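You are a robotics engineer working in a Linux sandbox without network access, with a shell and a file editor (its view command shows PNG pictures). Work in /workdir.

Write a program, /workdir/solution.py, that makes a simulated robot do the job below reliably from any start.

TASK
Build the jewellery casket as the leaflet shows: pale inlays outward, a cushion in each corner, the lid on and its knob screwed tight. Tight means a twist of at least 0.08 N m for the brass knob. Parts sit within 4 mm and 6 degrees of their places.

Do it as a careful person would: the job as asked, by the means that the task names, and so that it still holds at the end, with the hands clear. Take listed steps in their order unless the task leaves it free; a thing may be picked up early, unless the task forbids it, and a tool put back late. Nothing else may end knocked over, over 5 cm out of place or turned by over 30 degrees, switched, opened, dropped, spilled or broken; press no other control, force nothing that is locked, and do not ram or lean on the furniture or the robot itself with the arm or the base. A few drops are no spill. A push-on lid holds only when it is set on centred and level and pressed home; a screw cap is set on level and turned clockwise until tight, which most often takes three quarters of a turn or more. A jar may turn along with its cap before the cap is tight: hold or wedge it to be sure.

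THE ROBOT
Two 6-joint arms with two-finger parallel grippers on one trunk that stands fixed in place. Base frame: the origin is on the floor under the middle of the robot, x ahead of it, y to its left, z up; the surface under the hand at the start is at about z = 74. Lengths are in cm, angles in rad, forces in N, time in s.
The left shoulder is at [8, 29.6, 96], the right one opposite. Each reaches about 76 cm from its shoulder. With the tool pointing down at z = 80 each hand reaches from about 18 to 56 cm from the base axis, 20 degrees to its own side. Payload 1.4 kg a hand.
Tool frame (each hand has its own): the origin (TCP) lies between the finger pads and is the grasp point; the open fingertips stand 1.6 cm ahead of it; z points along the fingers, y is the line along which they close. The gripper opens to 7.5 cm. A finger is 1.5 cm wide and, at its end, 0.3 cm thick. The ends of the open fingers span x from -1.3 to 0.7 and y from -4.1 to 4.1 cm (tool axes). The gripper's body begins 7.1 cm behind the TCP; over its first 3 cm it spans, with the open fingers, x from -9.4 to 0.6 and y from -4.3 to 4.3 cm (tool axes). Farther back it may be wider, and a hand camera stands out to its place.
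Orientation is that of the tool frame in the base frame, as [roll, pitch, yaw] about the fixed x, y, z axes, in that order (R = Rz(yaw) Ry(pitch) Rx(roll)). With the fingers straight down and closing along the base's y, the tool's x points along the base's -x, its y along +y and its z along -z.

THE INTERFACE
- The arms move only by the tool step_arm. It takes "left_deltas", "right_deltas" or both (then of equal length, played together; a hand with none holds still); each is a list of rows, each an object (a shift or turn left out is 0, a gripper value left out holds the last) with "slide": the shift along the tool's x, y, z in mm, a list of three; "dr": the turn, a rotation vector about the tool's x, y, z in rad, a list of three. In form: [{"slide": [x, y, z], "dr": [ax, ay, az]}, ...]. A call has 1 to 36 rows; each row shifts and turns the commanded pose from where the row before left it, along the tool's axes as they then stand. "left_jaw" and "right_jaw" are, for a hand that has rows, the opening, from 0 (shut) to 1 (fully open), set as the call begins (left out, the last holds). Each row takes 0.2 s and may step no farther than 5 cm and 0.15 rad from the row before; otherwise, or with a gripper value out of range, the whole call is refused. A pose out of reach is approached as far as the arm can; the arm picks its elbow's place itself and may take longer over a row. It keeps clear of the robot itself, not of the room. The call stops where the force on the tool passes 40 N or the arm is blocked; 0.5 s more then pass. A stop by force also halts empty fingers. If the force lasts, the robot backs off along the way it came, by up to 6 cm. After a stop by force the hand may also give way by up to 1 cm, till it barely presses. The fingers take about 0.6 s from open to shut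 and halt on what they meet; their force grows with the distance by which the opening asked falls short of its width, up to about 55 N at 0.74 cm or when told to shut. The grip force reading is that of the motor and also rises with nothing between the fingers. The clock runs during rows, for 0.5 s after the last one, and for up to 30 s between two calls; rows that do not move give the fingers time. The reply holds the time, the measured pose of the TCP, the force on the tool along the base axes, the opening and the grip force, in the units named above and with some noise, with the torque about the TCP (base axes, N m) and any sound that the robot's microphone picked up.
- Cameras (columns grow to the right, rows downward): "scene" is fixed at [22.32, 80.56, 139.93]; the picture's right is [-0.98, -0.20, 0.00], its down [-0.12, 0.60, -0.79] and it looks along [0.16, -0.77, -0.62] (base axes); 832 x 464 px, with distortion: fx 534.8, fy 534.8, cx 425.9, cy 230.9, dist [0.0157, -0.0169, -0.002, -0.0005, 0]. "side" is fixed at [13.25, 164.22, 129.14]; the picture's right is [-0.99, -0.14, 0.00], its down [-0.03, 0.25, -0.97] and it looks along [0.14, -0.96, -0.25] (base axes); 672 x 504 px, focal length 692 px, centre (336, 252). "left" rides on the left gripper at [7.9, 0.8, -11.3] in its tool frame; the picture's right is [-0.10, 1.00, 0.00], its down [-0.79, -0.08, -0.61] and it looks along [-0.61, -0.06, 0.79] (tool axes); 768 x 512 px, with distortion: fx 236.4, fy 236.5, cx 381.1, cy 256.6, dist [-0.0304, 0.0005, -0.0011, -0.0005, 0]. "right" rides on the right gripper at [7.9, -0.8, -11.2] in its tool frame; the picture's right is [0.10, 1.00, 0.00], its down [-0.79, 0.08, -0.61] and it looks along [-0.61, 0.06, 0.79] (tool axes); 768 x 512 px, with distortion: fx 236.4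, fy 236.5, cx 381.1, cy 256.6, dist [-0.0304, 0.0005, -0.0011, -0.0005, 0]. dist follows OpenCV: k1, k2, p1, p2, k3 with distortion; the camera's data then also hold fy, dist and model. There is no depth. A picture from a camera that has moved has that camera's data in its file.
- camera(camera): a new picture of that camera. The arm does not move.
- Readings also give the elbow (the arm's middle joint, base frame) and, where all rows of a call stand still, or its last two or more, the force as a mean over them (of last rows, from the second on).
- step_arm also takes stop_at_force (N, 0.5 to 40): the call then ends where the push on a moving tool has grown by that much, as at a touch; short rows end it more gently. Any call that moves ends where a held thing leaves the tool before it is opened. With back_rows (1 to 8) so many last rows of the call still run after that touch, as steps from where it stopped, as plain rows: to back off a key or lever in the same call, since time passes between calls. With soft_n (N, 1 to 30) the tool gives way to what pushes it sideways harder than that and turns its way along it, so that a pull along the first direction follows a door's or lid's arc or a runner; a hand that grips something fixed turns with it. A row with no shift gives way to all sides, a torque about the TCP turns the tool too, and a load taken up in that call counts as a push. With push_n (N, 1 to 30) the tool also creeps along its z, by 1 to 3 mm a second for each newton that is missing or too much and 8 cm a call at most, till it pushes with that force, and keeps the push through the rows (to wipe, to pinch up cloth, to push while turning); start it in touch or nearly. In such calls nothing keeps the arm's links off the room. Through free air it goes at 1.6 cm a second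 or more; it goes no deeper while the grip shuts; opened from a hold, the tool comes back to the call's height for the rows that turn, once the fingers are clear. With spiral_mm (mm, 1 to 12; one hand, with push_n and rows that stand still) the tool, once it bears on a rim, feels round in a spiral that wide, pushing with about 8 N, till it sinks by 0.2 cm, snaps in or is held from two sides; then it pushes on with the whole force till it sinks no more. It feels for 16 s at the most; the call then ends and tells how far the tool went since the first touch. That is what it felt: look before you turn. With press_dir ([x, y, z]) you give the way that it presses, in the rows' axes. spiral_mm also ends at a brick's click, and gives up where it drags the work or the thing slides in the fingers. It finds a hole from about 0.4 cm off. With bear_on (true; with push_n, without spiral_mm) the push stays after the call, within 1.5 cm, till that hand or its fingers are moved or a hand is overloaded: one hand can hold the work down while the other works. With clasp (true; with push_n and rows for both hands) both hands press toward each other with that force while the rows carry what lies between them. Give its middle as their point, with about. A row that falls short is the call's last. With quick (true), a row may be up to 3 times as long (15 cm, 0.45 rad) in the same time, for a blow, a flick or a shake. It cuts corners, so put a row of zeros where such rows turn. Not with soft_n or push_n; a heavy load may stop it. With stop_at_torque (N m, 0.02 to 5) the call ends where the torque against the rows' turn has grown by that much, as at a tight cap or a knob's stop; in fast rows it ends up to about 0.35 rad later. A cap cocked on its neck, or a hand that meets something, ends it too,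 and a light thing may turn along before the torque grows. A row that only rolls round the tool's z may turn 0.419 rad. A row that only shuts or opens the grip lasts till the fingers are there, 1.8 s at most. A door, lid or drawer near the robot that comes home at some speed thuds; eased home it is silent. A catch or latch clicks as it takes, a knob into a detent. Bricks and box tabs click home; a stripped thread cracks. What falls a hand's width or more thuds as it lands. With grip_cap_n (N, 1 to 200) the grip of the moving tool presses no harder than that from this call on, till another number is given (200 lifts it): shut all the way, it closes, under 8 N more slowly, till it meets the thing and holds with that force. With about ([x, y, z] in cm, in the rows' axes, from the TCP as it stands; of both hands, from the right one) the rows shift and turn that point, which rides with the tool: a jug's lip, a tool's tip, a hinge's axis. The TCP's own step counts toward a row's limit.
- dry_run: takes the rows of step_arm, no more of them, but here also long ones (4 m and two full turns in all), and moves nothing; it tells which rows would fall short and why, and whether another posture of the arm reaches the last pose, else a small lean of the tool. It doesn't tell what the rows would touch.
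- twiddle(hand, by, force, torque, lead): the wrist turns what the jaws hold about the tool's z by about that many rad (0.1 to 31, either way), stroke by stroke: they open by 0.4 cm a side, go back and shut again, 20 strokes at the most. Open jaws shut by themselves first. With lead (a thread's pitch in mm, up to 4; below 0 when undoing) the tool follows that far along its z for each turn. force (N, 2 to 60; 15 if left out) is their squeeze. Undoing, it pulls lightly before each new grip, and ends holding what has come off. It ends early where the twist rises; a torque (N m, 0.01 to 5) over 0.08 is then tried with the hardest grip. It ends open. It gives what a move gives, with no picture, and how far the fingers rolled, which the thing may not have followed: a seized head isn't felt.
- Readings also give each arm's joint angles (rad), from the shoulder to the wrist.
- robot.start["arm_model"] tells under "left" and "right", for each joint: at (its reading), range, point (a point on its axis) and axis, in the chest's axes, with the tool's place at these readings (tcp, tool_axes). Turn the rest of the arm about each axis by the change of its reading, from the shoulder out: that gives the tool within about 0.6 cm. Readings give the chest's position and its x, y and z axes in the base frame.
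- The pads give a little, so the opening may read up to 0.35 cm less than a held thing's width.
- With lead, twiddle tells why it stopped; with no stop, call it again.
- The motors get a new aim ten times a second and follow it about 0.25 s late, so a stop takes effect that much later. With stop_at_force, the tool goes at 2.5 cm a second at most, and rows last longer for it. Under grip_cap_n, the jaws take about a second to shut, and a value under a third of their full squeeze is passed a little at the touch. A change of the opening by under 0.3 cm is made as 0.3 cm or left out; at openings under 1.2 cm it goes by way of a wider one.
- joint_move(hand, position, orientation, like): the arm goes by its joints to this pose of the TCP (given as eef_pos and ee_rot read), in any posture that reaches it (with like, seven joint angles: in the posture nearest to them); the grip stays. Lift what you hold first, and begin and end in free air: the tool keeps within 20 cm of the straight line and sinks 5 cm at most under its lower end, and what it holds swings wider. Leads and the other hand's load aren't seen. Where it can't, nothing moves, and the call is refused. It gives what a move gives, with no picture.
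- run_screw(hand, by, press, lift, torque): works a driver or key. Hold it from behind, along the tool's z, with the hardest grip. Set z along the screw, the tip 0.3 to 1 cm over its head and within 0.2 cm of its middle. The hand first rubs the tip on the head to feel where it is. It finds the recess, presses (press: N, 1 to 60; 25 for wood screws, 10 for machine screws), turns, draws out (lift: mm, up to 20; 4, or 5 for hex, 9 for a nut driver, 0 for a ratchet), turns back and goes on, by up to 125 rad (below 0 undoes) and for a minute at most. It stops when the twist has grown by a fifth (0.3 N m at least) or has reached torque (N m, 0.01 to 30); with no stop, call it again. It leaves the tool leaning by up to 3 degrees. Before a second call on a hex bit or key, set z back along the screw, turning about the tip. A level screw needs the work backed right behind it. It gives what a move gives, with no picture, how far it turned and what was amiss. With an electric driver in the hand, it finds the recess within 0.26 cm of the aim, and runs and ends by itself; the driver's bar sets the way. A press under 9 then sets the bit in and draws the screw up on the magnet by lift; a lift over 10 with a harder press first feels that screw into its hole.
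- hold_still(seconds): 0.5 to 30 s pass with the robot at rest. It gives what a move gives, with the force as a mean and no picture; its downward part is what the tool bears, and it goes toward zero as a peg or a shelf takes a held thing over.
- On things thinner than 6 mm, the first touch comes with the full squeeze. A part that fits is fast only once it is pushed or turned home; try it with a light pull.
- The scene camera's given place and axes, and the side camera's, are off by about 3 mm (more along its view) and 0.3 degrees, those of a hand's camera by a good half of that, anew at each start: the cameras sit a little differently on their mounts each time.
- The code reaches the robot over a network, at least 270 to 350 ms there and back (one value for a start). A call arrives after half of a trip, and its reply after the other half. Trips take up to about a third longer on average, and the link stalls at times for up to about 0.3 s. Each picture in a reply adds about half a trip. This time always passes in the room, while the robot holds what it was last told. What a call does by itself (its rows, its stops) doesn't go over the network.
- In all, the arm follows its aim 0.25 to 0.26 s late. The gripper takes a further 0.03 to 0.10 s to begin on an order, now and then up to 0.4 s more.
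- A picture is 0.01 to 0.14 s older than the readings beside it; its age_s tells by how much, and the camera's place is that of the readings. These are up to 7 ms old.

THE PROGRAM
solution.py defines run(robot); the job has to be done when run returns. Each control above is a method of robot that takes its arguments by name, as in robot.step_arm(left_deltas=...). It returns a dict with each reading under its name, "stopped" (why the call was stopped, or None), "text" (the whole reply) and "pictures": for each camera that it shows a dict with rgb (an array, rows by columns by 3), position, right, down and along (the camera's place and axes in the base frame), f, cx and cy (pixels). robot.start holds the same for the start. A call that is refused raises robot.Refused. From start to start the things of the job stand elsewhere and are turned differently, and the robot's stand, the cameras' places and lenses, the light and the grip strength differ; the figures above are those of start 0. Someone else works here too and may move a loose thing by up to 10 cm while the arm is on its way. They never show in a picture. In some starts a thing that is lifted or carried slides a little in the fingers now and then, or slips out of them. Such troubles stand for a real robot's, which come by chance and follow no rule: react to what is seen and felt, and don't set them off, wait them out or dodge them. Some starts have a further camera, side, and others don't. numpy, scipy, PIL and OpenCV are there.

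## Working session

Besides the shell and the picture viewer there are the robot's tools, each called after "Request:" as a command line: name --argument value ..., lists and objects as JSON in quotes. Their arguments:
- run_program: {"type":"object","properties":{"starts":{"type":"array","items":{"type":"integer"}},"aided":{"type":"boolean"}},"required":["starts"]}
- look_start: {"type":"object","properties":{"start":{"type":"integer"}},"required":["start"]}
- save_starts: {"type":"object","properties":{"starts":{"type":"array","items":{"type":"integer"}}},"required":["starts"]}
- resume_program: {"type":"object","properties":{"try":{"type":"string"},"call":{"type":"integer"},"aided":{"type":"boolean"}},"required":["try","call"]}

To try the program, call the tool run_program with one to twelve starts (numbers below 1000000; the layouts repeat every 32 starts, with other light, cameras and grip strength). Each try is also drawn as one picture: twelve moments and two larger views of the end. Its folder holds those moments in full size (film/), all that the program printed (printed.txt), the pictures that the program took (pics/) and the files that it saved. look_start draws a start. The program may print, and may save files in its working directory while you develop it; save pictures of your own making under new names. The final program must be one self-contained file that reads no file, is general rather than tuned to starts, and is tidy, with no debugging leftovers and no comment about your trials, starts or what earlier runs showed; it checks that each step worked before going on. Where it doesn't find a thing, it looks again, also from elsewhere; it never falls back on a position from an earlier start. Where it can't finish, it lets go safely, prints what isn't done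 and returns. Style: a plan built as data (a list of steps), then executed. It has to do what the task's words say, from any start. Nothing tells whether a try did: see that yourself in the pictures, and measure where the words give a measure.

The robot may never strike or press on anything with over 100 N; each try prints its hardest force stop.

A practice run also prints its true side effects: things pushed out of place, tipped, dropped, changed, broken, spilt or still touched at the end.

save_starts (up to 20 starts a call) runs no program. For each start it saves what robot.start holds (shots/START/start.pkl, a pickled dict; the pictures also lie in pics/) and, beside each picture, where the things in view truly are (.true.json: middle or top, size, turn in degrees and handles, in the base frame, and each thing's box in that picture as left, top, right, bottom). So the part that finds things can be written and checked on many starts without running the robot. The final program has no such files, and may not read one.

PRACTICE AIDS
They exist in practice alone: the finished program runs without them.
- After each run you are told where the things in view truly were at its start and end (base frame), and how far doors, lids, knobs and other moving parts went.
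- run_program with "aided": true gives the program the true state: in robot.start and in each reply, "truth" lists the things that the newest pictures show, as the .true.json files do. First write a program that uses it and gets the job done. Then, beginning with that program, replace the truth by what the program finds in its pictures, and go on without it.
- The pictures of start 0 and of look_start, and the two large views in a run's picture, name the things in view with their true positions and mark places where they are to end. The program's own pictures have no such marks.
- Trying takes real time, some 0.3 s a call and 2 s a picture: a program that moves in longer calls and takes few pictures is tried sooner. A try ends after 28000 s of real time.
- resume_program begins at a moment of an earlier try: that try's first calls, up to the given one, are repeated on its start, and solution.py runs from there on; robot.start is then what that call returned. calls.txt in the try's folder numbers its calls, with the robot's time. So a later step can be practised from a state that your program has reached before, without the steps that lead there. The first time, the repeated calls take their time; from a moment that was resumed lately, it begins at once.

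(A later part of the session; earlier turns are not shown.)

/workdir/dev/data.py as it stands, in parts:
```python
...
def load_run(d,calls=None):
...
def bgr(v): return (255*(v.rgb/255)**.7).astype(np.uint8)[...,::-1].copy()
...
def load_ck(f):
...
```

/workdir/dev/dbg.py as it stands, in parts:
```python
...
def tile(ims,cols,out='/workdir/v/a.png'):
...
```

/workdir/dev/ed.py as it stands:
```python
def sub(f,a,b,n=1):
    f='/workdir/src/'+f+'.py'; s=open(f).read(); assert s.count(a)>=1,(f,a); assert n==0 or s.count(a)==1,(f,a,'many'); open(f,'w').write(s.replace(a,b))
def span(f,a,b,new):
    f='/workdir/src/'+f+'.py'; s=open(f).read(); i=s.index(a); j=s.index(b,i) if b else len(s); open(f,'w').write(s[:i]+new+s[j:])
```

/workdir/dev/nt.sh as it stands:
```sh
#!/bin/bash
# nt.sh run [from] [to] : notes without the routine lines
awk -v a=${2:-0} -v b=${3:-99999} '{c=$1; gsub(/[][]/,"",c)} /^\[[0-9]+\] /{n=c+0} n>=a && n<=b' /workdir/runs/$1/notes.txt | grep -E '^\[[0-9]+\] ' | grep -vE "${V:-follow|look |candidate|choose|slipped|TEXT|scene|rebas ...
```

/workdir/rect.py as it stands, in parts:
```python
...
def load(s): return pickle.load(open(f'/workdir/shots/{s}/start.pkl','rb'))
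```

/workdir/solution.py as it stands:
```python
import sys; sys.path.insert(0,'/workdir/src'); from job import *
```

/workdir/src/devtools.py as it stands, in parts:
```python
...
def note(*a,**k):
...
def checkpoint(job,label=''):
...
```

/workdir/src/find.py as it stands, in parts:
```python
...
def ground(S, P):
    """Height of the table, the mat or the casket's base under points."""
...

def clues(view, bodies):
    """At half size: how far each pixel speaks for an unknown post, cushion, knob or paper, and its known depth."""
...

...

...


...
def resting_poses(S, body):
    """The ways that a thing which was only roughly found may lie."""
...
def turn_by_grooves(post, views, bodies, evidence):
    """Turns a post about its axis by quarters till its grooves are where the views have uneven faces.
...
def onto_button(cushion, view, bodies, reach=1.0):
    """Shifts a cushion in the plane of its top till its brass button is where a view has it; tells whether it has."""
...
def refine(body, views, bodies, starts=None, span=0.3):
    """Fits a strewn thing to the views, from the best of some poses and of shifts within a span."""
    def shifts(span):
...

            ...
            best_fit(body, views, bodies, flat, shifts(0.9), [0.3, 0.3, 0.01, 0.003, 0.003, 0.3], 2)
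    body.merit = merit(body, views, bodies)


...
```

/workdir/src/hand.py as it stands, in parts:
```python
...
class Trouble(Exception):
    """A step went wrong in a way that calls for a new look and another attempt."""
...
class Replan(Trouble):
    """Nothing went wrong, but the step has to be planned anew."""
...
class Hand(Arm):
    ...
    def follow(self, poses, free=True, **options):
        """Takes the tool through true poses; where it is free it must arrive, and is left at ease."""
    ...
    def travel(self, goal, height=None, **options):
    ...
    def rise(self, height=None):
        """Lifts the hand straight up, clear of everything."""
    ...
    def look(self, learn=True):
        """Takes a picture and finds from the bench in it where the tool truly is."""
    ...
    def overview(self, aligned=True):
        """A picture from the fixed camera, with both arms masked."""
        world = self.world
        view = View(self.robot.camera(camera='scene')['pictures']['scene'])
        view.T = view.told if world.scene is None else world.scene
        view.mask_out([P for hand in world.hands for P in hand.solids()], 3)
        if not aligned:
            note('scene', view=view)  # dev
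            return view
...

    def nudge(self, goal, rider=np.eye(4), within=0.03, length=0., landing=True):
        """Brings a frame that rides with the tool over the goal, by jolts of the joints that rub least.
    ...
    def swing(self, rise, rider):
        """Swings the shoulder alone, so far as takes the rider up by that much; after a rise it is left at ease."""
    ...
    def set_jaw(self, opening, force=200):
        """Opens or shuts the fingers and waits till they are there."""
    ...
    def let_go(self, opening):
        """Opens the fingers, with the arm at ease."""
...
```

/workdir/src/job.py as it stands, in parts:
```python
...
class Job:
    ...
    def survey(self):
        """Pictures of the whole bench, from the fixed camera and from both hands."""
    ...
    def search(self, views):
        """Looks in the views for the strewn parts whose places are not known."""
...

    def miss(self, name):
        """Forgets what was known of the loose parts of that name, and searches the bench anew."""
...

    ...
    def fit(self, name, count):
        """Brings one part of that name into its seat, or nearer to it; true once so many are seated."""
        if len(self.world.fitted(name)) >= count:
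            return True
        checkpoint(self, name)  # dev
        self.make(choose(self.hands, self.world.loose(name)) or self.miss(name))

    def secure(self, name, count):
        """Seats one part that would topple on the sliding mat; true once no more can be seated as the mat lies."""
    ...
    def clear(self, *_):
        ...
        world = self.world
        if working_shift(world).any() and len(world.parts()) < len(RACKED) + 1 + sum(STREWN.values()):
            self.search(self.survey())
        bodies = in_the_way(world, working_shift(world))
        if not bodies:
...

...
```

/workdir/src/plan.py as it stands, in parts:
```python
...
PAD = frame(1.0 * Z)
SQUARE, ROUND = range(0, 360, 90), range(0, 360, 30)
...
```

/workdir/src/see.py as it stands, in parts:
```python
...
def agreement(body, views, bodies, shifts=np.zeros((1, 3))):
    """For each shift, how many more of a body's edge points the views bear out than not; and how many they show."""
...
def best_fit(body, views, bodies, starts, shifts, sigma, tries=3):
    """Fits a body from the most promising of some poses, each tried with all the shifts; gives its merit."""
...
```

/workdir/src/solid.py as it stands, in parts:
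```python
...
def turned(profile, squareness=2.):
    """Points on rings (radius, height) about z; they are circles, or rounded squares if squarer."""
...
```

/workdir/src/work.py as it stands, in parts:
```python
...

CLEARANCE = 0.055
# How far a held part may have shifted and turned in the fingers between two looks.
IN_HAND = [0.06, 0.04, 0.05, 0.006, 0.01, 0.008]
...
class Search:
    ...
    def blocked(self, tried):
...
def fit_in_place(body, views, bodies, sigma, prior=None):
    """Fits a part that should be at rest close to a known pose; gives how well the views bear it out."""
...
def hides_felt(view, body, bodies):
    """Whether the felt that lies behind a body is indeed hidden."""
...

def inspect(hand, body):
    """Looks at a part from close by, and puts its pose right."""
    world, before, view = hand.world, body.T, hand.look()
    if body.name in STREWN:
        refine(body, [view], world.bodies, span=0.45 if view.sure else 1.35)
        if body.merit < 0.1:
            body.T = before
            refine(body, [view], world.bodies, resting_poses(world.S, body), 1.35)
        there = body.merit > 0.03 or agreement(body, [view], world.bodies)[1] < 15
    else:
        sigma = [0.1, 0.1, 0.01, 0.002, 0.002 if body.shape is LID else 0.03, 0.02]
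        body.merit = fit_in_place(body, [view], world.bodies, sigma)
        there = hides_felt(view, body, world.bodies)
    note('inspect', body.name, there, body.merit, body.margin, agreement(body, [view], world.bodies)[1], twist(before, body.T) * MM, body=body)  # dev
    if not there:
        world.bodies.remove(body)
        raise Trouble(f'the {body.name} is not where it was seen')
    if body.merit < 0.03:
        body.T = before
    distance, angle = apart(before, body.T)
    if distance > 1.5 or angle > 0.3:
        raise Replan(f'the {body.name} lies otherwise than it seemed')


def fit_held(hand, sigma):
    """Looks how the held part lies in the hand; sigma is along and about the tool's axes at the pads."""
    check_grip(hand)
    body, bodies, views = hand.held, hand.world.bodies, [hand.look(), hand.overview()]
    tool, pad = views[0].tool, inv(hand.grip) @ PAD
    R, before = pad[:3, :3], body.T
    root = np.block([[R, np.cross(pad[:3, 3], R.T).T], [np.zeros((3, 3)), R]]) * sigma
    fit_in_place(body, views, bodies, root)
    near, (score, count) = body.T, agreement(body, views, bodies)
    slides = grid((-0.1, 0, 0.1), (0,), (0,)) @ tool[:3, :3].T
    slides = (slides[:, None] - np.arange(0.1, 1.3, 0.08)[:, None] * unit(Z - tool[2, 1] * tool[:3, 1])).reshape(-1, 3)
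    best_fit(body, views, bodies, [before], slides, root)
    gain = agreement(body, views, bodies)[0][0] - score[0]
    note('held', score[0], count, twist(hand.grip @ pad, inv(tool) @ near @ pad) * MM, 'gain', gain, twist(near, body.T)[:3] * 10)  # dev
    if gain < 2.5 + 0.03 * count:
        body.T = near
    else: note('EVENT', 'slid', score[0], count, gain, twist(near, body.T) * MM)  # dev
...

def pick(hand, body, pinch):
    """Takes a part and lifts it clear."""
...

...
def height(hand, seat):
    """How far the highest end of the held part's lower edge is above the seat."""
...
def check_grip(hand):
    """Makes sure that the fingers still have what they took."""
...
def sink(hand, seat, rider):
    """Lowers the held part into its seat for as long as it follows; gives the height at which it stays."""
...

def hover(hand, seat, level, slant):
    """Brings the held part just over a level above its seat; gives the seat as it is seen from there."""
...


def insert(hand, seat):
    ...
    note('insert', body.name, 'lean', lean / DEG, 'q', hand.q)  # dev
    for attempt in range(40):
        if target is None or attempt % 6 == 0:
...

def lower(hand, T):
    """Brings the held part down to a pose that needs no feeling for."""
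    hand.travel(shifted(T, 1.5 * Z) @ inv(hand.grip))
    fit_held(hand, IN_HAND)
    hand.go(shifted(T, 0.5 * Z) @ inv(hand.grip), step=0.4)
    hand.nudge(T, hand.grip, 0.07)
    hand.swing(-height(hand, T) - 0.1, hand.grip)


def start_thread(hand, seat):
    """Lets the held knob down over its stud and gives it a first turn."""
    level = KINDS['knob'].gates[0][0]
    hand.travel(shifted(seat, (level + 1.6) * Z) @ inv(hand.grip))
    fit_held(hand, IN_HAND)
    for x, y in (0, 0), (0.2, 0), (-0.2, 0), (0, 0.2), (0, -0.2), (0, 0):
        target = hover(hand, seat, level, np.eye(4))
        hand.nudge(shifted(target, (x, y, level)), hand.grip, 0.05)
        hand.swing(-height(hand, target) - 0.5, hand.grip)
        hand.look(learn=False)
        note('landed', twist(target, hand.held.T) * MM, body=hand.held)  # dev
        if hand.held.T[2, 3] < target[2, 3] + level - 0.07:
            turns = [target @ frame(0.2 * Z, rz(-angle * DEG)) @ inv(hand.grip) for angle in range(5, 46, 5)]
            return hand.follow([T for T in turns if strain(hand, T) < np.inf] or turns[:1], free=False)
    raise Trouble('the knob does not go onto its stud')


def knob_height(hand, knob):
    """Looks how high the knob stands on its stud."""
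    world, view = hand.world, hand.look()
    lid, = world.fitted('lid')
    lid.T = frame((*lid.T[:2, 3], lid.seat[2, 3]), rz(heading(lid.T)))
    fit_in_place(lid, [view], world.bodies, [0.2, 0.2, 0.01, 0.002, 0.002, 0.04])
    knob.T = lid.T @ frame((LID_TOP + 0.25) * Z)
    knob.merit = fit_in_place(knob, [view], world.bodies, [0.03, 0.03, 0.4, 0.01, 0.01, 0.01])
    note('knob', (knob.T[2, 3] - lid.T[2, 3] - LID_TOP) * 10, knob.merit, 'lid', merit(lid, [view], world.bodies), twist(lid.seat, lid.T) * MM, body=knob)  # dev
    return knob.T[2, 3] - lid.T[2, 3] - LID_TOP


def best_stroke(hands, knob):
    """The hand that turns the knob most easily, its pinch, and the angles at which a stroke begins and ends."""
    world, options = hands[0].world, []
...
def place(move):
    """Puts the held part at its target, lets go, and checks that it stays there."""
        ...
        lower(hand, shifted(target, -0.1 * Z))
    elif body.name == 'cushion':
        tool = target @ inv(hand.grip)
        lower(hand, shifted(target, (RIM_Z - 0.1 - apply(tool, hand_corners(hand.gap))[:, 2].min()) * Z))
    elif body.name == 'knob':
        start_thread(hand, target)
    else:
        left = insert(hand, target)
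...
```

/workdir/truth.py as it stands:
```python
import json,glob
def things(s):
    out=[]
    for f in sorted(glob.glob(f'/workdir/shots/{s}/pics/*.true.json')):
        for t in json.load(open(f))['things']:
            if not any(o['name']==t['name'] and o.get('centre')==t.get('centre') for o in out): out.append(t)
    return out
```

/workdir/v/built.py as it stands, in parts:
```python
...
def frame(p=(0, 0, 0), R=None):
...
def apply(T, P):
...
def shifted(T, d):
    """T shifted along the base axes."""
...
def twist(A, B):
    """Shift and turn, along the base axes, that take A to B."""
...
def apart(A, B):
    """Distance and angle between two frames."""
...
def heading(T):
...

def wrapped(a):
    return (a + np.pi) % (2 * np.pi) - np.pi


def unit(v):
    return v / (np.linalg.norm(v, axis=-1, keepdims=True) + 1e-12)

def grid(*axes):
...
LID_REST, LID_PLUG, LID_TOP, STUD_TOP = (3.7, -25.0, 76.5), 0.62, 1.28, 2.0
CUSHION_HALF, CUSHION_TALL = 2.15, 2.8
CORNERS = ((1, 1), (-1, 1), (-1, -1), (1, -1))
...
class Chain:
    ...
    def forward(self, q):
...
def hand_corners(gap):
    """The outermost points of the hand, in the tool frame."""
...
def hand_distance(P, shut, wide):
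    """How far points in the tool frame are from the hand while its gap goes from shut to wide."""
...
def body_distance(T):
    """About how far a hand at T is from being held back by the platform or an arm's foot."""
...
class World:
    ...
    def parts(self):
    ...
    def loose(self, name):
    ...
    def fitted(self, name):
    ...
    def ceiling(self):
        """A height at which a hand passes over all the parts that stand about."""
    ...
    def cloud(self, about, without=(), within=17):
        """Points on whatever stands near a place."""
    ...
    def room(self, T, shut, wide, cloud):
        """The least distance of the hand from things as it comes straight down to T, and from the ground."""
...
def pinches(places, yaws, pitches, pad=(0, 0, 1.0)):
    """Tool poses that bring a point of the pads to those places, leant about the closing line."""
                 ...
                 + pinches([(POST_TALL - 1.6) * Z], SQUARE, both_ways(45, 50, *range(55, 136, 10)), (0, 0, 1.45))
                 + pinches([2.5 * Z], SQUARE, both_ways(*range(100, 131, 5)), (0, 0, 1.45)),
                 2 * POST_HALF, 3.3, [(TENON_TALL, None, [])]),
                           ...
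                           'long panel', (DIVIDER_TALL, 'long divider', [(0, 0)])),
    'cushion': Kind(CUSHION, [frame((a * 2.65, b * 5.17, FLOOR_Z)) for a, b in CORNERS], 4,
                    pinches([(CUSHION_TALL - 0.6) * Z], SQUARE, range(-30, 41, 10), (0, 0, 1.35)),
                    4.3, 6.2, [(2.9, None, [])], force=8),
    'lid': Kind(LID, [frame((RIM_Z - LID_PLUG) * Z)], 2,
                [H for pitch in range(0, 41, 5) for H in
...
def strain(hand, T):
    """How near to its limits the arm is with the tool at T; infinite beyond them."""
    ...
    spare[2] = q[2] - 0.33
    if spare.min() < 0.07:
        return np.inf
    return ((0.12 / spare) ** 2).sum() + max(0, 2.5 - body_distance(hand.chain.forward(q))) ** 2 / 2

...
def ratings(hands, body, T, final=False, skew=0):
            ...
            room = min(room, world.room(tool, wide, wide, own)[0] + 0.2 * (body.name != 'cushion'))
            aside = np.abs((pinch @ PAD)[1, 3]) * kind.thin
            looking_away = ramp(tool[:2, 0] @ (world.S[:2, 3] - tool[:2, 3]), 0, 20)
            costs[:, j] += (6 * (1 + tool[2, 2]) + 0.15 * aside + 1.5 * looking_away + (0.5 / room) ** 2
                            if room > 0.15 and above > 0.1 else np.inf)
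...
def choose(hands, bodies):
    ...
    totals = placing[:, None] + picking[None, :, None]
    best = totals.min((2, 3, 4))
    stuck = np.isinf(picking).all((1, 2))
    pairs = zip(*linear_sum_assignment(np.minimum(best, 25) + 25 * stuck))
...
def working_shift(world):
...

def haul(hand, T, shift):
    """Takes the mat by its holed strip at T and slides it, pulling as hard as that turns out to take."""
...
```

```bash
cd /workdir/dev; cat > e2.py <<'EOF'
from ed import *
sub('find','''def clues(view''','''def flat_level(S, P):
    """The height at which a cushion with its middle at P lies flat; None if it may lean on an edge there."""
    inner, outer = (ground(S, P + turned([(radius, 0)])) for radius in (0.9, 2.7))
    return inner.min() if inner.min() == outer.max() else None


def clues(view''')
span('find',"    if body.name == 'cushion':\n        levels","    body.merit = merit",'''    if body.name == 'cushion':
        level = flat_level(next(b.T for b in bodies if b.name == 'bench'), body.middle())
        if level:
            flat = [frame((*body.middle()[:2], level), rz(heading(body.T) + turn)) for turn in (-0.3, 0, 0.3)]
            best_fit(body, views, bodies, flat, shifts(0.9), [0.3, 0.3, 0.01, 0.003, 0.003, 0.3], 2)
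''')
sub('kit','CUSHION_HALF, CUSHION_TALL = 2.15, 2.8','CUSHION_TALL = 2.8')
span('geom','def wrapped','def unit','')
sub('plan','''                 + pinches([2.5 * Z]''','''                 + pinches([(POST_TALL - 1.3) * Z], SQUARE, (-30, -15), (0.7, 0, 1.3))
                 + pinches([2.5 * Z]''')
sub('plan','''frame((a * 2.65, b * 5.17, FLOOR_Z))''','''frame((a * 2.7, b * 5.22, FLOOR_Z))''')
sub('plan','''range(-30, 41, 10), (0, 0, 1.35)),
                    4.3, 6.2, [(2.9, None, [])], force=8),''','''range(-30, 41, 10), (0, 0, 1.35))
                    + pinches([(CUSHION_TALL - 0.6) * Z], SQUARE, (-35, -20), (1.1, 0, 1.35)),
                    4.3, 6.2, [(2.9, None, [])], force=8),''')
sub('plan','''    if spare.min() < 0.07:
        return np.inf
    return ((0.12 / spare) ** 2).sum() + max(0, 2.5 - body_distance(hand.chain.forward(q))) ** 2 / 2''',
'''    distance = body_distance(hand.chain.forward(q)) if spare.min() > 0.07 else 0
    return ((0.12 / spare) ** 2).sum() + max(0, 2.5 - distance) ** 2 if distance > 0.6 else np.inf''')
sub('plan','''            aside = np.abs((pinch @ PAD)[1, 3]) * kind.thin
''','''            aside = np.hypot(*(pinch @ PAD)[:2, 3]) * (0.15 * kind.thin + 1.5 * (body.name in STREWN))
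''')
sub('plan','0.15 * aside + 1.5','aside + 1.5')
sub('plan','''    best = totals.min((2, 3, 4))
''','''    leaning = [name == 'cushion' and not flat_level(world.S, b.middle()) for b in bodies]
    best = np.where(leaning, np.inf, totals.min((2, 3, 4)))
''')

span('work','def inspect(','def pick(','''def inspect(hand, body):
    """Looks at a part from close by, and puts its pose right."""
    world, view, before, grooves = hand.world, hand.look(), body.T, body.grooves
    if body.name in STREWN:
        refine(body, [view], world.bodies, span=0.45 if view.sure else 1.35)
        if body.merit < 0.1:
            body.T, body.grooves = before, grooves
            refine(body, [view], world.bodies, resting_poses(world.S, body), 1.35)
        there = body.merit > 0.03 or agreement(body, [view], world.bodies)[1] < 15
    else:
        sigma = [0.1, 0.1, 0.01, 0.002, 0.002 if body.shape is LID else 0.03, 0.02]
        body.merit = fit_in_place(body, [view], world.bodies, sigma)
        there = hides_felt(view, body, world.bodies)
    note('inspect', body.name, there, body.merit, body.grooves, agreement(body, [view], world.bodies)[1], twist(before, body.T) * MM, body=body)  # dev
    if not there:
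        world.bodies.remove(body)
        raise Trouble(f'the {body.name} is not where it was seen')
    if body.merit < 0.03:
        body.T, body.grooves = before, grooves
    distance, angle = apart(before, body.T)
    if distance > 1.5 or angle > 0.3:
        raise Replan(f'the {body.name} lies otherwise than it seemed')


def fit_held(hand, sigma):
    """Looks how the held part lies in the hand; sigma is along and about the tool's axes at the pads."""
    check_grip(hand)
    body, bodies, views = hand.held, hand.world.bodies, [hand.look(), hand.overview()]
    tool, pad = views[0].tool, inv(hand.grip) @ PAD
    R = pad[:3, :3]
    root = np.block([[R, np.cross(pad[:3, 3], R.T).T], [np.zeros((3, 3)), R]]) * sigma
    worth = fit_in_place(body, views, bodies, root)
    if body.name == 'cushion':
        onto_button(body, views[0], bodies)
    note('held', worth, twist(hand.grip @ pad, inv(tool) @ body.T @ pad) * MM, body=body)  # dev
    hand.grip = inv(tool) @ body.T
    return views


''')
span('work','def hover(','def hover(','''def shake_down(hand, seat, rider, level):
    """Sinks the held part; where it sticks well inside, it is lifted a little and let down at places round about."""
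    left = sink(hand, seat, rider)
    for k in range(1, 15):
        if SEATED < left < level - 1.1:
            aside = shifted(seat, 0.09 * np.sqrt(k) * rz(2.4 * k) @ X)
            hand.go(shifted(aside, (left + 0.5) * Z) @ inv(rider), step=0.3, free=False)
            left = sink(hand, aside, rider)
            note('shaken', k, left * 10, twist(np.eye(4), inv(seat) @ hand.held.T) * MM)  # dev
    return left


''')
span('work','    for attempt in range(40):','def lower(','''    for attempt in range(20):
        if target is None or attempt % 6 == 0:
            target = hover(hand, seat, level, slant)
        entry, rider, wish = shifted(target, level * Z), hand.grip @ slant, search.best()
        x, y, yaw = wish - drift
        hand.nudge(entry @ frame((x, y, 0), rz(yaw)), rider, 0.03 + 0.002 * half[1], half[1])
        hand.swing(-height(hand, entry) - 0.7, rider)
        check_grip(hand)
        read = twist(np.eye(4), inv(entry) @ hand.tool @ rider)  # dev
        landed = twist(np.eye(4), inv(entry) @ hand.look(learn=False).tool @ rider)
        note('landed', 'wish', wish * (10, 10, 57), 'seen', landed * MM, 'read', read[:3] * 10, body=body)  # dev
        before, top = height(hand, entry), landed[2] + kind.thin * half[1] * abs(landed[3])
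        if top > -0.33:
            hand.swing(-1.2 if kind.thin else -1.5, rider)
        given = before - height(hand, entry)
        entered = given > 0.35 or top - given < -0.33
        left = level + landed[2]
        if entered:
            left = sink(hand, target, rider) if lean else shake_down(hand, target, rider, level)
        note('pushed', given * 10)  # dev
        if entered: note('sunk', attempt, left * 10, twist(np.eye(4), inv(target) @ body.T) * MM, body=body)  # dev
        if left < min(SEATED, level - 0.35) or lean and left < level - 0.45:
            return left
        if entered:
            hand.go(shifted(hand.tool, max(level + 0.8 - left, 0.6) * Z), step=0.3, free=False)
            target, misfits = None, misfits + 1
            if misfits > 1:
                break
        elif 0.25 < landed[2] < 1.5:
            # It has touched down early, so it has slid down in the fingers.
            hand.grip, target = inv(hand.tool) @ shifted(hand.tool @ hand.grip, -landed[2] * Z), None
        search.blocked(landed[[0, 1, 5]])
        drift += (landed[[0, 1, 5]] - wish).clip(-0.15, 0.15) / min(attempt + 2, 4)
    raise Trouble(f'the {body.name} does not go in')


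''')
span('work','def lower(','def start_thread','''def lower(hand, T):
    """Brings the held part down onto bare felt."""
    hand.travel(shifted(T, 1.5 * Z) @ inv(hand.grip))
    fit_held(hand, IN_HAND)
    hand.go(shifted(T, 0.5 * Z) @ inv(hand.grip), step=0.4)
    hand.nudge(T, hand.grip, 0.1)
    hand.swing(-height(hand, T) - 0.2, hand.grip)


def lower_cushion(hand, seat):
    """Brings the held cushion down between the walls of its corner, as deep as the fingers can follow."""
    inward = 0.2 * hand.world.S[:3, :3] @ np.sign(apply(inv(hand.world.S), seat[:3, 3]) * (-1, -1, 0))
    for level in PANEL_TALL + 1.2, DIVIDER_TALL + 0.7:
        (hand.travel if level > PANEL_TALL else hand.go)(shifted(seat, level * Z + inward) @ inv(hand.grip))
        fit_held(hand, IN_HAND)
    hand.nudge(shifted(seat, DIVIDER_TALL * Z), hand.grip, 0.05)
    hand.swing(RIM_Z - 0.2 - apply(hand.tool, hand_corners(hand.gap))[:, 2].min(), hand.grip)
    note('dropping', twist(seat, hand.tool @ hand.grip) * MM)  # dev


def best_reach(hand, place, yaws, pitches, pad):
    """The easiest pose of the tool that has a point of it at that place."""
    poses = pinches([place], yaws, pitches, pad)
    costs = [strain(hand, T) + strain(hand, hand.raised(T)) + 12 * (1 + T[2, 2]) + apart(hand.tool, T)[1] for T in poses]
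    if np.isinf(min(costs)):
        raise Trouble(f'the {hand.side} hand does not reach over the casket')
    return poses[np.argmin(costs)]


def bed_down(hand, cushion, seat):
    """Looks by its button whether a cushion lies flat in its corner; if it is caught, a finger pokes it down."""
    bodies, middle = hand.world.bodies, apply(seat, CUSHION_TALL * Z)
    inward = unit((hand.world.S - seat)[:3, 3] * (1, 1, 0))
    for k in range(5):
        hand.travel(hand.raised(best_reach(hand, middle + 4 * Z, range(-180, 180, 20), (0, 10, 20), (4, 0, 1.6))), jaw=6)
        cushion.T, view = seat, hand.look()
        seen, off = onto_button(cushion, view, bodies, 2), (cushion.T - seat)[:3, 3]
        note('bedded', k, seen, off * 10, body=cushion)  # dev
        if not seen and view.sure and hides_velvet(view, seat) is False:
            bodies.remove(cushion)
            raise Trouble('the cushion is not in its corner')
        if seen and np.linalg.norm(off) < 0.55 or k == 4:
            return
        raised = rz((0, 0, 0.8, -0.8)[k]) @ (-unit(off) if seen else inward)
        poke = best_reach(hand, middle + 1.1 * raised - 0.6 * Z, range(-180, 180, 20), (0, 10), (0, 0, 1.6))
        hand.travel(hand.raised(poke), jaw=0, grip_cap_n=8)
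        hand.look()
        hand.go(poke, step=0.4, free=False)
        note('poked', twist(poke, hand.tool) * MM, hand.force)  # dev
        hand.rise()


''')
sub('work','''CLEARANCE = 0.055
''','''# The play of a part in its seat, and the height from which one that is well inside drops home by itself.
CLEARANCE, SEATED = 0.055, 0.8
''')
EOF
python e2.py; grep -n "hides_velvet\|def settle" ../src/work.py
```

```text
285:        if not seen and view.sure and hides_velvet(view, seat) is False:
392:def settle(hand, body, target):
```

```bash
cd /workdir/dev; cat > e3.py <<'EOF'
from ed import *
span('work','def lower_cushion','def start_thread','''def lower_cushion(hand, seat):
    """Brings the held cushion down between the walls of its corner, as deep as the fingers can follow."""
    off_walls = shifted(seat, -0.2 * hand.world.S[:3, :3] @ np.sign(apply(inv(hand.world.S), seat[:3, 3]) * (1, 1, 0)))
    hand.travel(shifted(off_walls, (PANEL_TALL + 1.2) * Z) @ inv(hand.grip))
    fit_held(hand, IN_HAND)
    hand.go(shifted(off_walls, (DIVIDER_TALL + 0.7) * Z) @ inv(hand.grip), step=0.4, free=False)
    fit_held(hand, IN_HAND)
    hand.nudge(shifted(seat, DIVIDER_TALL * Z), hand.grip, 0.05)
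    hand.swing(RIM_Z - 0.2 - apply(hand.tool, hand_corners(hand.gap))[:, 2].min(), hand.grip)
    note('dropping', twist(seat, hand.tool @ hand.grip) * MM)  # dev


def best_reach(hand, place, pad):
    """The easiest pose of the tool that brings a point of its own to a place over or in the casket."""
    def awkwardness(T):
        effort = strain(hand, T) + strain(hand, hand.raised(T)) + 12 * (1 + T[2, 2]) + apart(hand.tool, T)[1]
        return effort + 10 * max(0, 0.3 - world.room(T, 0, 0, walls)[0]) if effort < np.inf else effort

    world = hand.world
    walls = world.cloud(place, [b for b in world.bodies if b.name == 'cushion'], 10)
    return min(pinches([place], range(-180, 180, 20), (0, 10, 20), pad), key=awkwardness)


def bed_down(hand, cushion, seat):
    """Looks by its button whether a cushion lies flat in its corner; if it is caught, a finger pokes it down."""
    world, top = hand.world, apply(seat, CUSHION_TALL * Z)
    for turn in 0, 0, 0.8, -0.8, None:
        hand.travel(hand.raised(best_reach(hand, top + 4 * Z, (4, 0, 1.6))), jaw=6)
        cushion.T = seat
        seen, off = onto_button(cushion, hand.look(), world.bodies, 2), (cushion.T - seat)[:3, 3]
        note('bedded', turn, seen, off * 10, body=cushion)  # dev
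        if seen and np.linalg.norm(off) < 0.55:
            return
        if turn is not None:
            raised_side = rz(turn) @ unit(-off if seen else (world.S - seat)[:3, 3] * (1, 1, 0))
            poke = best_reach(hand, top + 1.1 * raised_side - 0.6 * Z, (0, 0, 1.6))
            hand.travel(hand.raised(poke), jaw=0, grip_cap_n=8)
            hand.look()
            hand.go(poke, step=0.4, free=False)
            note('poked', twist(poke, hand.tool) * MM, hand.force)  # dev
            hand.rise()
    print('A cushion is not seen to lie flat in its corner.')


''')
span('work','def settle(','def haul(','''def settle(hand, body, target):
    """Looks where a part that was let go at a target has come to rest, and makes sure that it is there."""
    world, views = hand.world, [hand.look(), hand.overview()]
    body.T = target
    worth, near = fit_in_place(body, views, world.bodies, [0.15, 0.15, 0.02, 0.005, 0.005, 0.05]), body.T
    score, count = agreement(body, views, world.bodies)
    shifts = grid(*[np.arange(-0.3, 0.31, 0.15)] * 2, np.arange(0.3, KINDS[body.name].gates[0][0] + 0.4, 0.15))
    best_fit(body, views, world.bodies, [target], shifts, [0.15, 0.15, 0.15, 0.03, 0.03, 0.05])
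    gain = agreement(body, views, world.bodies)[0][0] - score[0]
    note('left', body.name, worth, count, twist(target, near) * MM, 'gain', gain, twist(target, body.T) * MM)  # dev
    if body.name in STREWN and worth < 0 and count > 30:
        world.bodies.remove(body)
        raise Trouble(f'the {body.name} has not stayed where it was put')
    if gain > 8 + 90 * max(worth, 0) and body.T[2, 3] > target[2, 3] + 0.25 and body.name != 'cushion':
        raise Trouble(f'the {body.name} has not gone all the way down')
    body.T = near
    if body.name == 'post':
        turn_by_grooves(body, views, world.bodies, body.T[:3, :3] @ body.grooves)
        note('grooves', body.grooves, apart(body.T, near)[1] / DEG)  # dev
        if apart(body.T, near)[1] > 1:
            raise Replan('the post has its grooves elsewhere than it seemed')
    note('leftpose', body=body)  # dev


def place(move):
    """Puts the held part at its target, lets go, and checks that it stays there."""
    hand, body, target = move.hand, move.body, move.target
    kind, left = KINDS[body.name], 0
    if not move.final:
        lower(hand, target)
    elif body.name == 'cushion':
        lower_cushion(hand, target)
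    elif body.name == 'knob':
        start_thread(hand, target)
    else:
        left = insert(hand, target)
    if left > SEATED:
        # The board leans in the mouth of its grooves: pushed upright between loose fingers, it slides down.
        across, sine = target[:3, 0], abs(body.T[:3, 2] @ target[:3, 0])
        way = across * ((target[:3, 3] - apply(hand.tool, PAD[:3, 3])) @ across)
        hand.let_go(kind.width + 0.45 + 1.7 * sine)
        hand.go(shifted(hand.tool, way + 0.3 * unit(way)), step=0.15)
        hand.set_jaw(kind.opening)
    else:
        hand.let_go(kind.opening - 0.7 * move.final)
    if move.final and body.name == 'cushion':
        body.T = body.seat = target
    hand.rise(hand.world.ceiling() + 0.5)
    if move.final and body.name == 'cushion':
        bed_down(hand, body, target)
    elif move.final and body.name == 'knob':
        if knob_height(hand, body) > 0.75 or body.merit < 0.05:
            raise Trouble('the knob has not stayed on its stud')
    else:
        settle(hand, body, target)
    if move.final:
        body.seat = target


''')
sub('job','''        if len(self.world.fitted(name)) >= count:
            return True
        checkpoint(self, name)  # dev
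''','''        if len(self.world.fitted(name)) >= count:
            return True
        checkpoint(self, name)  # dev
        self.find_all(name)
''')
sub('job','''        world = self.world
        if len(world.fitted(name) + world.loose(name)) < count:
            self.search(self.survey())
        checkpoint(self, name)  # dev
        move = choose(self.hands, world.loose(name))
''','''        checkpoint(self, name)  # dev
        self.find_all(name)
        move = choose(self.hands, self.world.loose(name))
''')
sub('job','''    def miss(self''','''    def find_all(self, *names):
        """Searches the bench anew if the place of any strewn part of these names is not known."""
        if any(sum(b.name == name for b in self.world.bodies) < STREWN.get(name, 0) for name in names):
            self.search(self.survey())

    def miss(self''')
sub('job','''        if working_shift(world).any() and len(world.parts()) < len(RACKED) + 1 + sum(STREWN.values()):
            self.search(self.survey())
''','''        if working_shift(world).any():
            self.find_all(*STREWN)
''')
EOF
python e3.py; cd ..; python build.py v/sol.py && python dev/lint.py v/sol.py; cd dev; ./nt.sh 031_start2022 905 925;  ./nt.sh 031_start2023 60 80
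```

```text
2368 lines
unused local side in gripper_solids
unused local others in outline
unused local step in find_bench
unused local step in find_leaflet
unused local core in candidates
unused local around in candidates
unused local outer in candidates
unused local middle in resting_poses
unused local rim in turn_by_grooves
unused local tones in turn_by_grooves
unused local T in route
unused local ball in solids
unused local tall in board
unused local clear in free_spots
unused local roll in lying_spots
unused local turns in choose
unused local T in choose
unused local swept in in_the_way
unused local askew in best_haul
unused local worth in fit_held
unused local axis in best_stroke
unused local cloud in best_stroke
unused local hand in best_stroke
unused local pinch in best_stroke
unused local axis in poses
unused local guess in track_bench
unused local count in track_bench
unused run
[905] jaw 1.3 200 -> 1.3 0.0
[909] left long divider 0.441 96 [-0.73 0.47 -0.01 0.01 0.01 0.3] gain -9.33 [-0.95 2.15 2.09 0.74 0.58 0.26]
[909] CHECKPOINT cross divider
[909] move left [27.03 25. 76.8] [44.65 -1.96 76.7] True 0.0 tool [0. -10. 0.46]
[914] inspect cross divider True 0.085 0 24 [0.06 0.11 -0. -0. 0.12 -0.08]
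[917] inspect cross divider True 0.171 0 31 [-0.04 0.08 -0. -0. -0.04 0.]
[920] nudged 1.0 0.3 hover 0.538
[922] TROUBLE the left arm was stopped: stopped in row 1 (left hand): the force on the tool passed its limit at 40 N (the readings are from after the stop); the commanded
[925] CHECKPOINT cross divider
[925] move left [31.33 25.04 76.8] [44.65 -1.96 76.7] True 0.0 tool [0. -10. 0.46]
[60] jaw 3.3 200 -> 3.29 0.1
[64] left post 0.343 131 [1.01 0.58 -0.58 -0.53 0.88 -0.04] gain 17.407 [2.3 -1.64 0.83 -1.19 -0.23 -0.38]
[64] CHECKPOINT post
[64] move left [35.44 -4.56 75.93] [41.66 24.2 75.1] False 0.0 tool [-0. 45. -90.02]
[72] inspect post True 0.331 0.072 62 [0.89 -1.36 0.56 0.62 -0.76 -0.68]
[75] inspect post True 0.241 0.563 83 [-0.6 1.22 0.58 -0.37 0.59 -0.29]
[77] TROUBLE the left arm was stopped: stopped in row 7 (left hand): the force on the tool passed its limit at 40 N (the readings are from after the stop); the commanded 
[80] CHECKPOINT post
[80] move left [35.52 -4.55 76.05] [41.66 24.2 75.1] False 0.0 tool [-0. 45. -90.02]
```

```bash
cd /workdir/dev; cat > calls.py <<'EOF'
"""calls.py run a b: the raw calls"""
from data import *
L=pickle.load(open(f'/workdir/runs/{sys.argv[1]}/log.pkl','rb')); a,b=int(sys.argv[2]),int(sys.argv[3])
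off=min([c for c,_,_ in L['notes']]); off=off if off>5 else 0
for i,(n,k,r) in enumerate(L['log'],1+off):
    if a<=i<=b:
        s='left' if 'left_deltas' in k or k.get('camera')=='left' or k.get('hand')=='left' else 'right'
        rows=k.get(s+'_deltas',[])
        print(i,n,s,len(rows),{x:(round(y,2) if isinstance(y,float) else y) for x,y in k.items() if 'deltas' not in x and x not in('like','position','orientation')},'sum',np.sum([q['slide'] for q in rows],0).round(1) if rows else '','pos',r.get(s+'_eef_pos'),'F',r.get(s+'_contact_force'),'gap',r.get(s+'_finger_gap'),(r.get('stopped') or '')[:30])
EOF
python calls.py 031_start2022 909 935; python calls.py 031_start2023 72 92; V=xxxx ./nt.sh 031_start2022 909 925
```

```text
909 camera right 0 {'camera': 'scene'} sum  pos None F None gap None 
910 dry_run left 24 {} sum [ 283.8 -181.9   39.2] pos None F None gap None 
911 joint_move left 0 {'hand': 'left'} sum  pos [45.08, 0.5, 85.7] F [5.7, -4.3, 1.7] gap 1.3 
912 dry_run left 18 {} sum [ 261.6 -179.6  -43.6] pos None F None gap None 
913 step_arm left 20 {'left_jaw': 0.27} sum [ 261.5 -179.1  -44. ] pos [27.79, 27.32, 84.78] F [3.5, -2.1, 0.3] gap 2.0 
914 camera left 0 {'camera': 'left'} sum  pos None F None gap None 
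915 dry_run left 6 {} sum [10.6 -2.8 47.3] pos None F None gap None 
916 step_arm left 8 {} sum [ 9.7 -0.2 44.5] pos [27.63, 27.43, 80.44] F [0.0, -0.4, 1.3] gap 2.0 
917 camera left 0 {'camera': 'left'} sum  pos None F None gap None 
918 dry_run left 5 {} sum [ 1.6 -3.2 22.8] pos None F None gap None 
919 step_arm left 7 {} sum [ 1.8  0.  19.9] pos [27.69, 27.29, 78.51] F [1.3, 0.9, 2.0] gap 2.0 
920 step_arm left 2 {} sum [ 1.9 -2.6 -0.5] pos [27.79, 27.3, 78.49] F [-0.1, 0.3, 1.0] gap 2.0 
921 camera left 0 {'camera': 'left'} sum  pos None F None gap None 
922 step_arm left 4 {'grip_cap_n': 200, 'left_jaw': 0.0} sum [0. 0. 0.] pos [27.58, 27.32, 78.55] F [0.7, 0.0, 0.4] gap 0.47 stopped in row 1 (left hand): 
923 dry_run left 10 {} sum [-14.8   4.5 -67.8] pos None F None gap None 
924 step_arm left 10 {} sum [-14.8   4.5 -67.8] pos [27.67, 27.32, 84.77] F [-1.2, -1.1, -4.1] gap 0.47 
925 joint_move left 0 {'hand': 'left'} sum  pos [27.65, 27.34, 84.78] F [1.7, -0.5, -0.3] gap 0.47 
926 dry_run left 11 {} sum [19.  41.  66.2] pos None F None gap None 
927 joint_move left 0 {'hand': 'left'} sum  pos [27.64, 27.34, 84.79] F [-0.9, 0.0, -0.3] gap 0.47 
928 dry_run left 5 {} sum [ 5.2 46.6 -1.6] pos None F None gap None 
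929 step_arm left 7 {'left_jaw': 0.27} sum [ 3.3 45.6 -1.5] pos [31.92, 27.51, 84.69] F [-4.5, 0.1, 0.0] gap 1.98 
930 camera left 0 {'camera': 'left'} sum  pos None F None gap None 
931 dry_run left 6 {} sum [ 3.1 -5.6 50.2] pos None F None gap None 
932 step_arm left 8 {} sum [ 3.9 -2.5 46.4] pos [31.98, 27.1, 80.44] F [-2.3, 0.9, 1.2] gap 1.98 
933 camera left 0 {'camera': 'left'} sum  pos None F None gap None 
934 step_arm left 7 {} sum [ 7.5  0.5 19. ] pos [31.99, 27.39, 78.44] F [-0.6, -1.5, 1.8] gap 1.98 
935 camera left 0 {'camera': 'left'} sum  pos None F None gap None 
72 camera left 0 {'camera': 'left'} sum  pos None F None gap None 
73 dry_run left 7 {} sum [46.6  1.2 42.2] pos None F None gap None 
74 step_arm left 9 {} sum [40.1  2.8 40.6] pos [34.82, -3.02, 80.58] F [0.4, 2.6, 9.7] gap 3.29 
75 camera left 0 {'camera': 'left'} sum  pos None F None gap None 
76 dry_run left 7 {} sum [23.6  0.8 13.3] pos None F None gap None 
77 step_arm left 9 {} sum [16.9  1.3 12.4] pos [35.64, -2.58, 78.57] F [0.3, 0.5, 0.9] gap 3.29 stopped in row 7 (left hand): 
78 dry_run left 11 {} sum [-66.6   6.1 -47.9] pos None F None gap None 
79 step_arm left 11 {} sum [-66.6   6.1 -47.9] pos [35.7, -2.49, 85.07] F [-0.8, 1.6, -5.5] gap 3.29 
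80 joint_move left 0 {'hand': 'left'} sum  pos [35.67, -2.48, 85.04] F [0.6, -1.2, -1.0] gap 3.29 
81 dry_run left 12 {} sum [ 71.7 -20.2  51.8] pos None F None gap None 
82 joint_move left 0 {'hand': 'left'} sum  pos [35.65, -2.48, 85.04] F [1.3, -0.5, -1.1] gap 3.29 
83 step_arm left 5 {'left_jaw': 0.44} sum [ -5.3 -18.8  -7.6] pos [33.99, -2.95, 85.22] F [1.6, -0.3, -2.5] gap 3.29 
84 camera left 0 {'camera': 'left'} sum  pos None F None gap None 
85 dry_run left 7 {} sum [61.7  2.5 46.9] pos None F None gap None 
86 step_arm left 9 {} sum [55.1  3.3 45.4] pos [33.99, -2.75, 79.31] F [0.2, -0.3, 3.0] gap 3.29 
87 camera left 0 {'camera': 'left'} sum  pos None F None gap None 
88 step_arm left 7 {} sum [14.2  0.3 13.8] pos [34.14, -2.8, 77.36] F [-0.1, -0.7, 3.3] gap 3.29 
89 camera left 0 {'camera': 'left'} sum  pos None F None gap None 
90 step_arm left 4 {'grip_cap_n': 200, 'left_jaw': 0.0} sum [0. 0. 0.] pos [34.13, -2.81, 77.36] F [-0.8, 0.0, 2.4] gap 1.7 
91 step_arm left 3 {} sum [-33.2   2.3 -14.9] pos [34.37, -3.04, 79.02] F [-1.2, 0.4, -5.2] gap 1.7 
92 dry_run left 11 {} sum [-50.6   4.2 -45.9] pos None F None gap None 
[909] scene 0.64
[909] left long divider 0.441 96 [-0.73 0.47 -0.01 0.01 0.01 0.3] gain -9.33 [-0.95 2.15 2.09 0.74 0.58 0.26]
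[909] leftpose
[909] CHECKPOINT cross divider
[909] choose cross divider 0 1 [[2.39 2.38]
[909] move left [27.03 25. 76.8] [44.65 -1.96 76.7] True 0.0 tool [0. -10. 0.46]
[911] rebase [1.07 -1.12 -1.07 1.04 0.38 -0.71]
[913] follow left 16 q err [-4. -1. -0. 1. 4. -1.]
[914] look left 0.96 680 [0. -0.1 -0.01 -0.02 0.12 -0.08]
[914] inspect cross divider True 0.085 0 24 [0.06 0.11 -0. -0. 0.12 -0.08]
[916] follow left 4 q err [1. 1. -0. 8. 1. 0.]
[917] look left 0.93 606 [0.14 0.12 0.11 0.01 -0.01 0.04]
[917] inspect cross divider True 0.171 0 31 [-0.04 0.08 -0. -0. -0.04 0.]
[919] follow left 3 q err [-1. -2. -2. 8. 2. -1.]
[920] nudged 1.0 0.3 hover 0.538
[921] look left 0.89 585 [0.45 -0.3 0.22 -0.06 -0.07 -0.07]
[922] TEXT ['stops so far: 1, the hardest at 40 N', 'stopped in row 1 (left hand): the force on the tool passed its limit at 40 N (the readings are from after the stop); 
[922] TROUBLE the left arm was stopped: stopped in row 1 (left hand): the force on the tool passed its limit at 40 N (the readings are from after the stop); the commanded
[924] TEXT ['stops so far: 1, the hardest at 40 N']
[924] follow left 8 q err [2. -3. 3. -5. -1. 1.]
[925] TEXT ['stops so far: 1, the hardest at 40 N']
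[925] rebase [1.11 0.03 -0.42 1.4 -0.36 -0.81]
[925] CHECKPOINT cross divider
[925] choose cross divider 0 0 [[2.39 2.38]
[925] move left [31.33 25.04 76.8] [44.65 -1.96 76.7] True 0.0 tool [0. -10. 0.46]
```

```bash
cd /workdir/dev; cat > full.py <<'EOF'
"""full.py run call...: whole pictures"""
from data import *
calls=[int(c) for c in sys.argv[2:]]; L=load_run(sys.argv[1],lambda c:c in calls)
ims=[cv2.resize(bgr(v),(660,440),interpolation=cv2.INTER_AREA) for v in L['views']]
for im,v in zip(ims,L['views']): cv2.putText(im,str(v.call),(3,14),0,.5,(255,255,255))
tile(ims+[ims[0]*0]*(len(ims)%2),2)
EOF
python full.py 031_start2023 64 72 75 87; V=xxxx ./nt.sh 031_start2023 64 90 | grep -v choose
```

```text
[64] scene 0.75
[64] left post 0.343 131 [1.01 0.58 -0.58 -0.53 0.88 -0.04] gain 17.407 [2.3 -1.64 0.83 -1.19 -0.23 -0.38]
[64] leftpose
[64] CHECKPOINT post
[64] move left [35.44 -4.56 75.93] [41.66 24.2 75.1] False 0.0 tool [-0. 45. -90.02]
[67] follow right 20 q err [-3. 1. 1. 2. -1. 4.]
[69] rebase [1.35 -5.8 6.96 0.61 -0.73 -0.35]
[71] follow left 19 q err [1. -1. -0. 5. -1. -2.]
[72] look left 0.84 290 [1.26 0.1 -2.18 0.23 -0.16 0.05]
[72] inspect post True 0.331 0.072 62 [0.89 -1.36 0.56 0.62 -0.76 -0.68]
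[74] follow left 5 q err [0. -26. -10. 14. 14. 24.]
[75] look left 0.88 265 [1.91 0.94 1.48 0.25 -0.37 0.03]
[75] inspect post True 0.241 0.563 83 [-0.6 1.22 0.58 -0.37 0.59 -0.29]
[77] TEXT ['stops so far: 1, the hardest at 40 N', 'stopped in row 7 (left hand): the force on the tool passed its limit at 40 N (the readings are from after the stop); t
[77] TROUBLE the left arm was stopped: stopped in row 7 (left hand): the force on the tool passed its limit at 40 N (the readings are from after the stop); the commanded 
[79] TEXT ['stops so far: 1, the hardest at 40 N']
[79] follow left 9 q err [2. 3. 7. -12. -1. 4.]
[80] TEXT ['stops so far: 1, the hardest at 40 N']
[80] rebase [0.32 0.34 0.26 0.62 -1.26 -1.72]
[80] CHECKPOINT post
[80] move left [35.52 -4.55 76.05] [41.66 24.2 75.1] False 0.0 tool [-0. 45. -90.02]
[82] TEXT ['stops so far: 1, the hardest at 40 N']
[82] rebase [-0.3 -0.48 0.83 -0.53 0.03 -0.13]
[83] TEXT ['stops so far: 1, the hardest at 40 N']
[83] follow left 3 q err [-2. 3. 2. -12. 4. 1.]
[84] look left 0.83 270 [-1.58 -0.97 -1.32 -0.22 0.19 -0.06]
[84] inspect post True 0.357 0.133 62 [0.56 -1.66 -0.65 0.02 -0.5 0.1]
[86] TEXT ['stops so far: 1, the hardest at 40 N']
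[86] follow left 5 q err [-0. -3. 2. 6. -1. -1.]
[87] look left 0.89 258 [0.12 0.57 0.19 0.07 0.08 -0.15]
[87] inspect post True 0.389 0.399 62 [-0.16 -0.21 0.29 -0.39 0.06 -0.07]
[88] TEXT ['stops so far: 1, the hardest at 40 N']
[88] follow left 3 q err [-1. -4. -2. 11. 2. 2.]
[88] nudged 0.6 hover 0.732
[89] look left 0.79 197 [0.03 0.31 0.23 0.06 -0.02 0.16]
[90] TEXT ['stops so far: 1, the hardest at 40 N']
[90] jaw 0 200 -> 1.7 58.7
```

View /workdir/v/a.png

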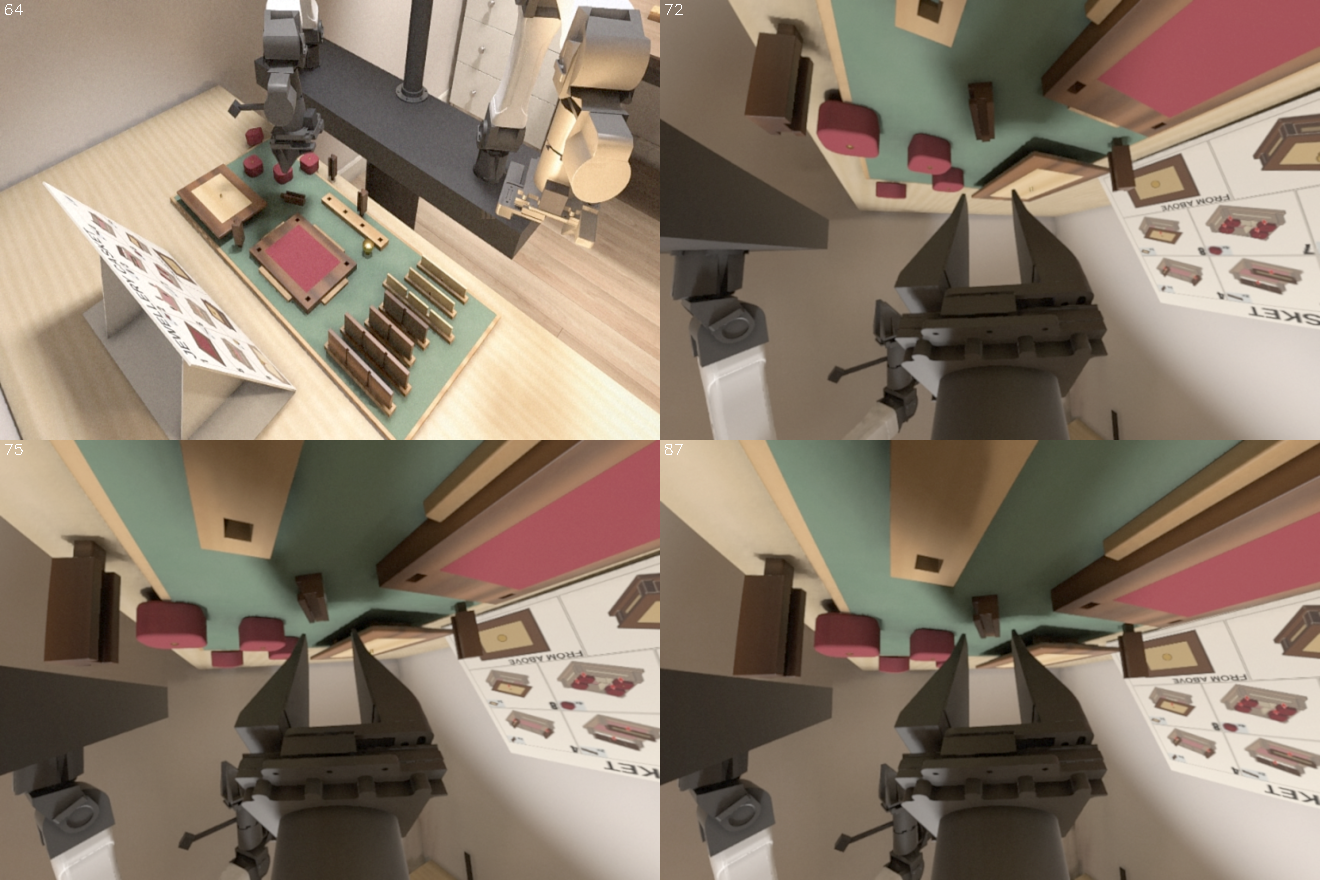

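```bash
cd /workdir/dev; cat > t1.py <<'EOF'
from data import *
from work import *
J=load_ck('/workdir/runs/031_start2023/ck0064.pkl'); W=J['world']; h=J['hands'][0]
print([(b.name,b.middle().round(1).tolist()) for b in W.parts() if b.name in STREWN]); print(W.S[:3,3])
print([(t['name'],np.round(t['centre'],1).tolist()) for t in things(7) if 'post' in t['name']])
L=load_run('031_start2023',lambda c:c in(72,75,87,89))
for v in L['views']:
    T=v.T@inv(h.mount); P=apply(T,hand_corners(3.3)); cl=W.cloud(T[:3,3],[],25)
    d=hand_distance(apply(inv(T),cl),3.3,3.3)
    print(v.call,T[:3,3],'cam',v.T[:3,3],'low',P[P[:,2].argmin()],'cam low',apply(T,grid(*HOUSING[2].T))[:,2].min(),d.min(),cl[d.argmin()],apply(inv(T),cl[d.argmin()]))
EOF
python t1.py
```

```text
[('cushion', [32.3, -12.3, 76.5]), ('cushion', [36.4, -19.4, 76.6]), ('cushion', [25.1, -9.9, 76.5]), ('cushion', [28.7, -29.1, 76.0]), ('knob', [33.1, 18.1, 76.4]), ('post', [52.3, -3.2, 78.2]), ('post', [26.7, 10.3, 78.2]), ('post', [22.7, -3.7, 77.1]), ('post', [35.4, -4.6, 75.9])]
[45.159  9.702  0.   ]
[('corner post', [34.2, 2.6, 76.0]), ('corner post', [22.5, -3.4, 77.1]), ('corner post', [26.5, 10.6, 78.2]), ('corner post', [52.2, -2.9, 78.2])]
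72 [34.282 -2.242 84.775] cam [28.214  9.854 87.178] low [36.261 -1.82  83.114] cam low 84.08744094435599 1.6709838443274245 [27.54   9.596 81.349] [12.089  0.163 -7.151]
75 [35.166 -2.559 80.321] cam [29.228  9.647 82.482] low [33.834 -4.05  78.63 ] cam low 79.28238257625299 -0.5840556002567684 [27.414  9.403 81.349] [  9.127  -0.968 -10.955]
87 [34.216 -2.348 79.025] cam [28.396  9.87  81.422] low [36.215 -1.965 77.379] cam low 78.34845958694406 -1.2576326012826515 [27.414  9.403 81.349] [  8.004  -0.304 -11.207]
89 [34.294 -2.421 77.089] cam [28.421  9.788 79.402] low [36.298 -2.039 75.448] cam low 76.32930526937525 -1.2714009676344875 [27.538  9.4   79.385] [  7.981  -0.18  -11.267]
```

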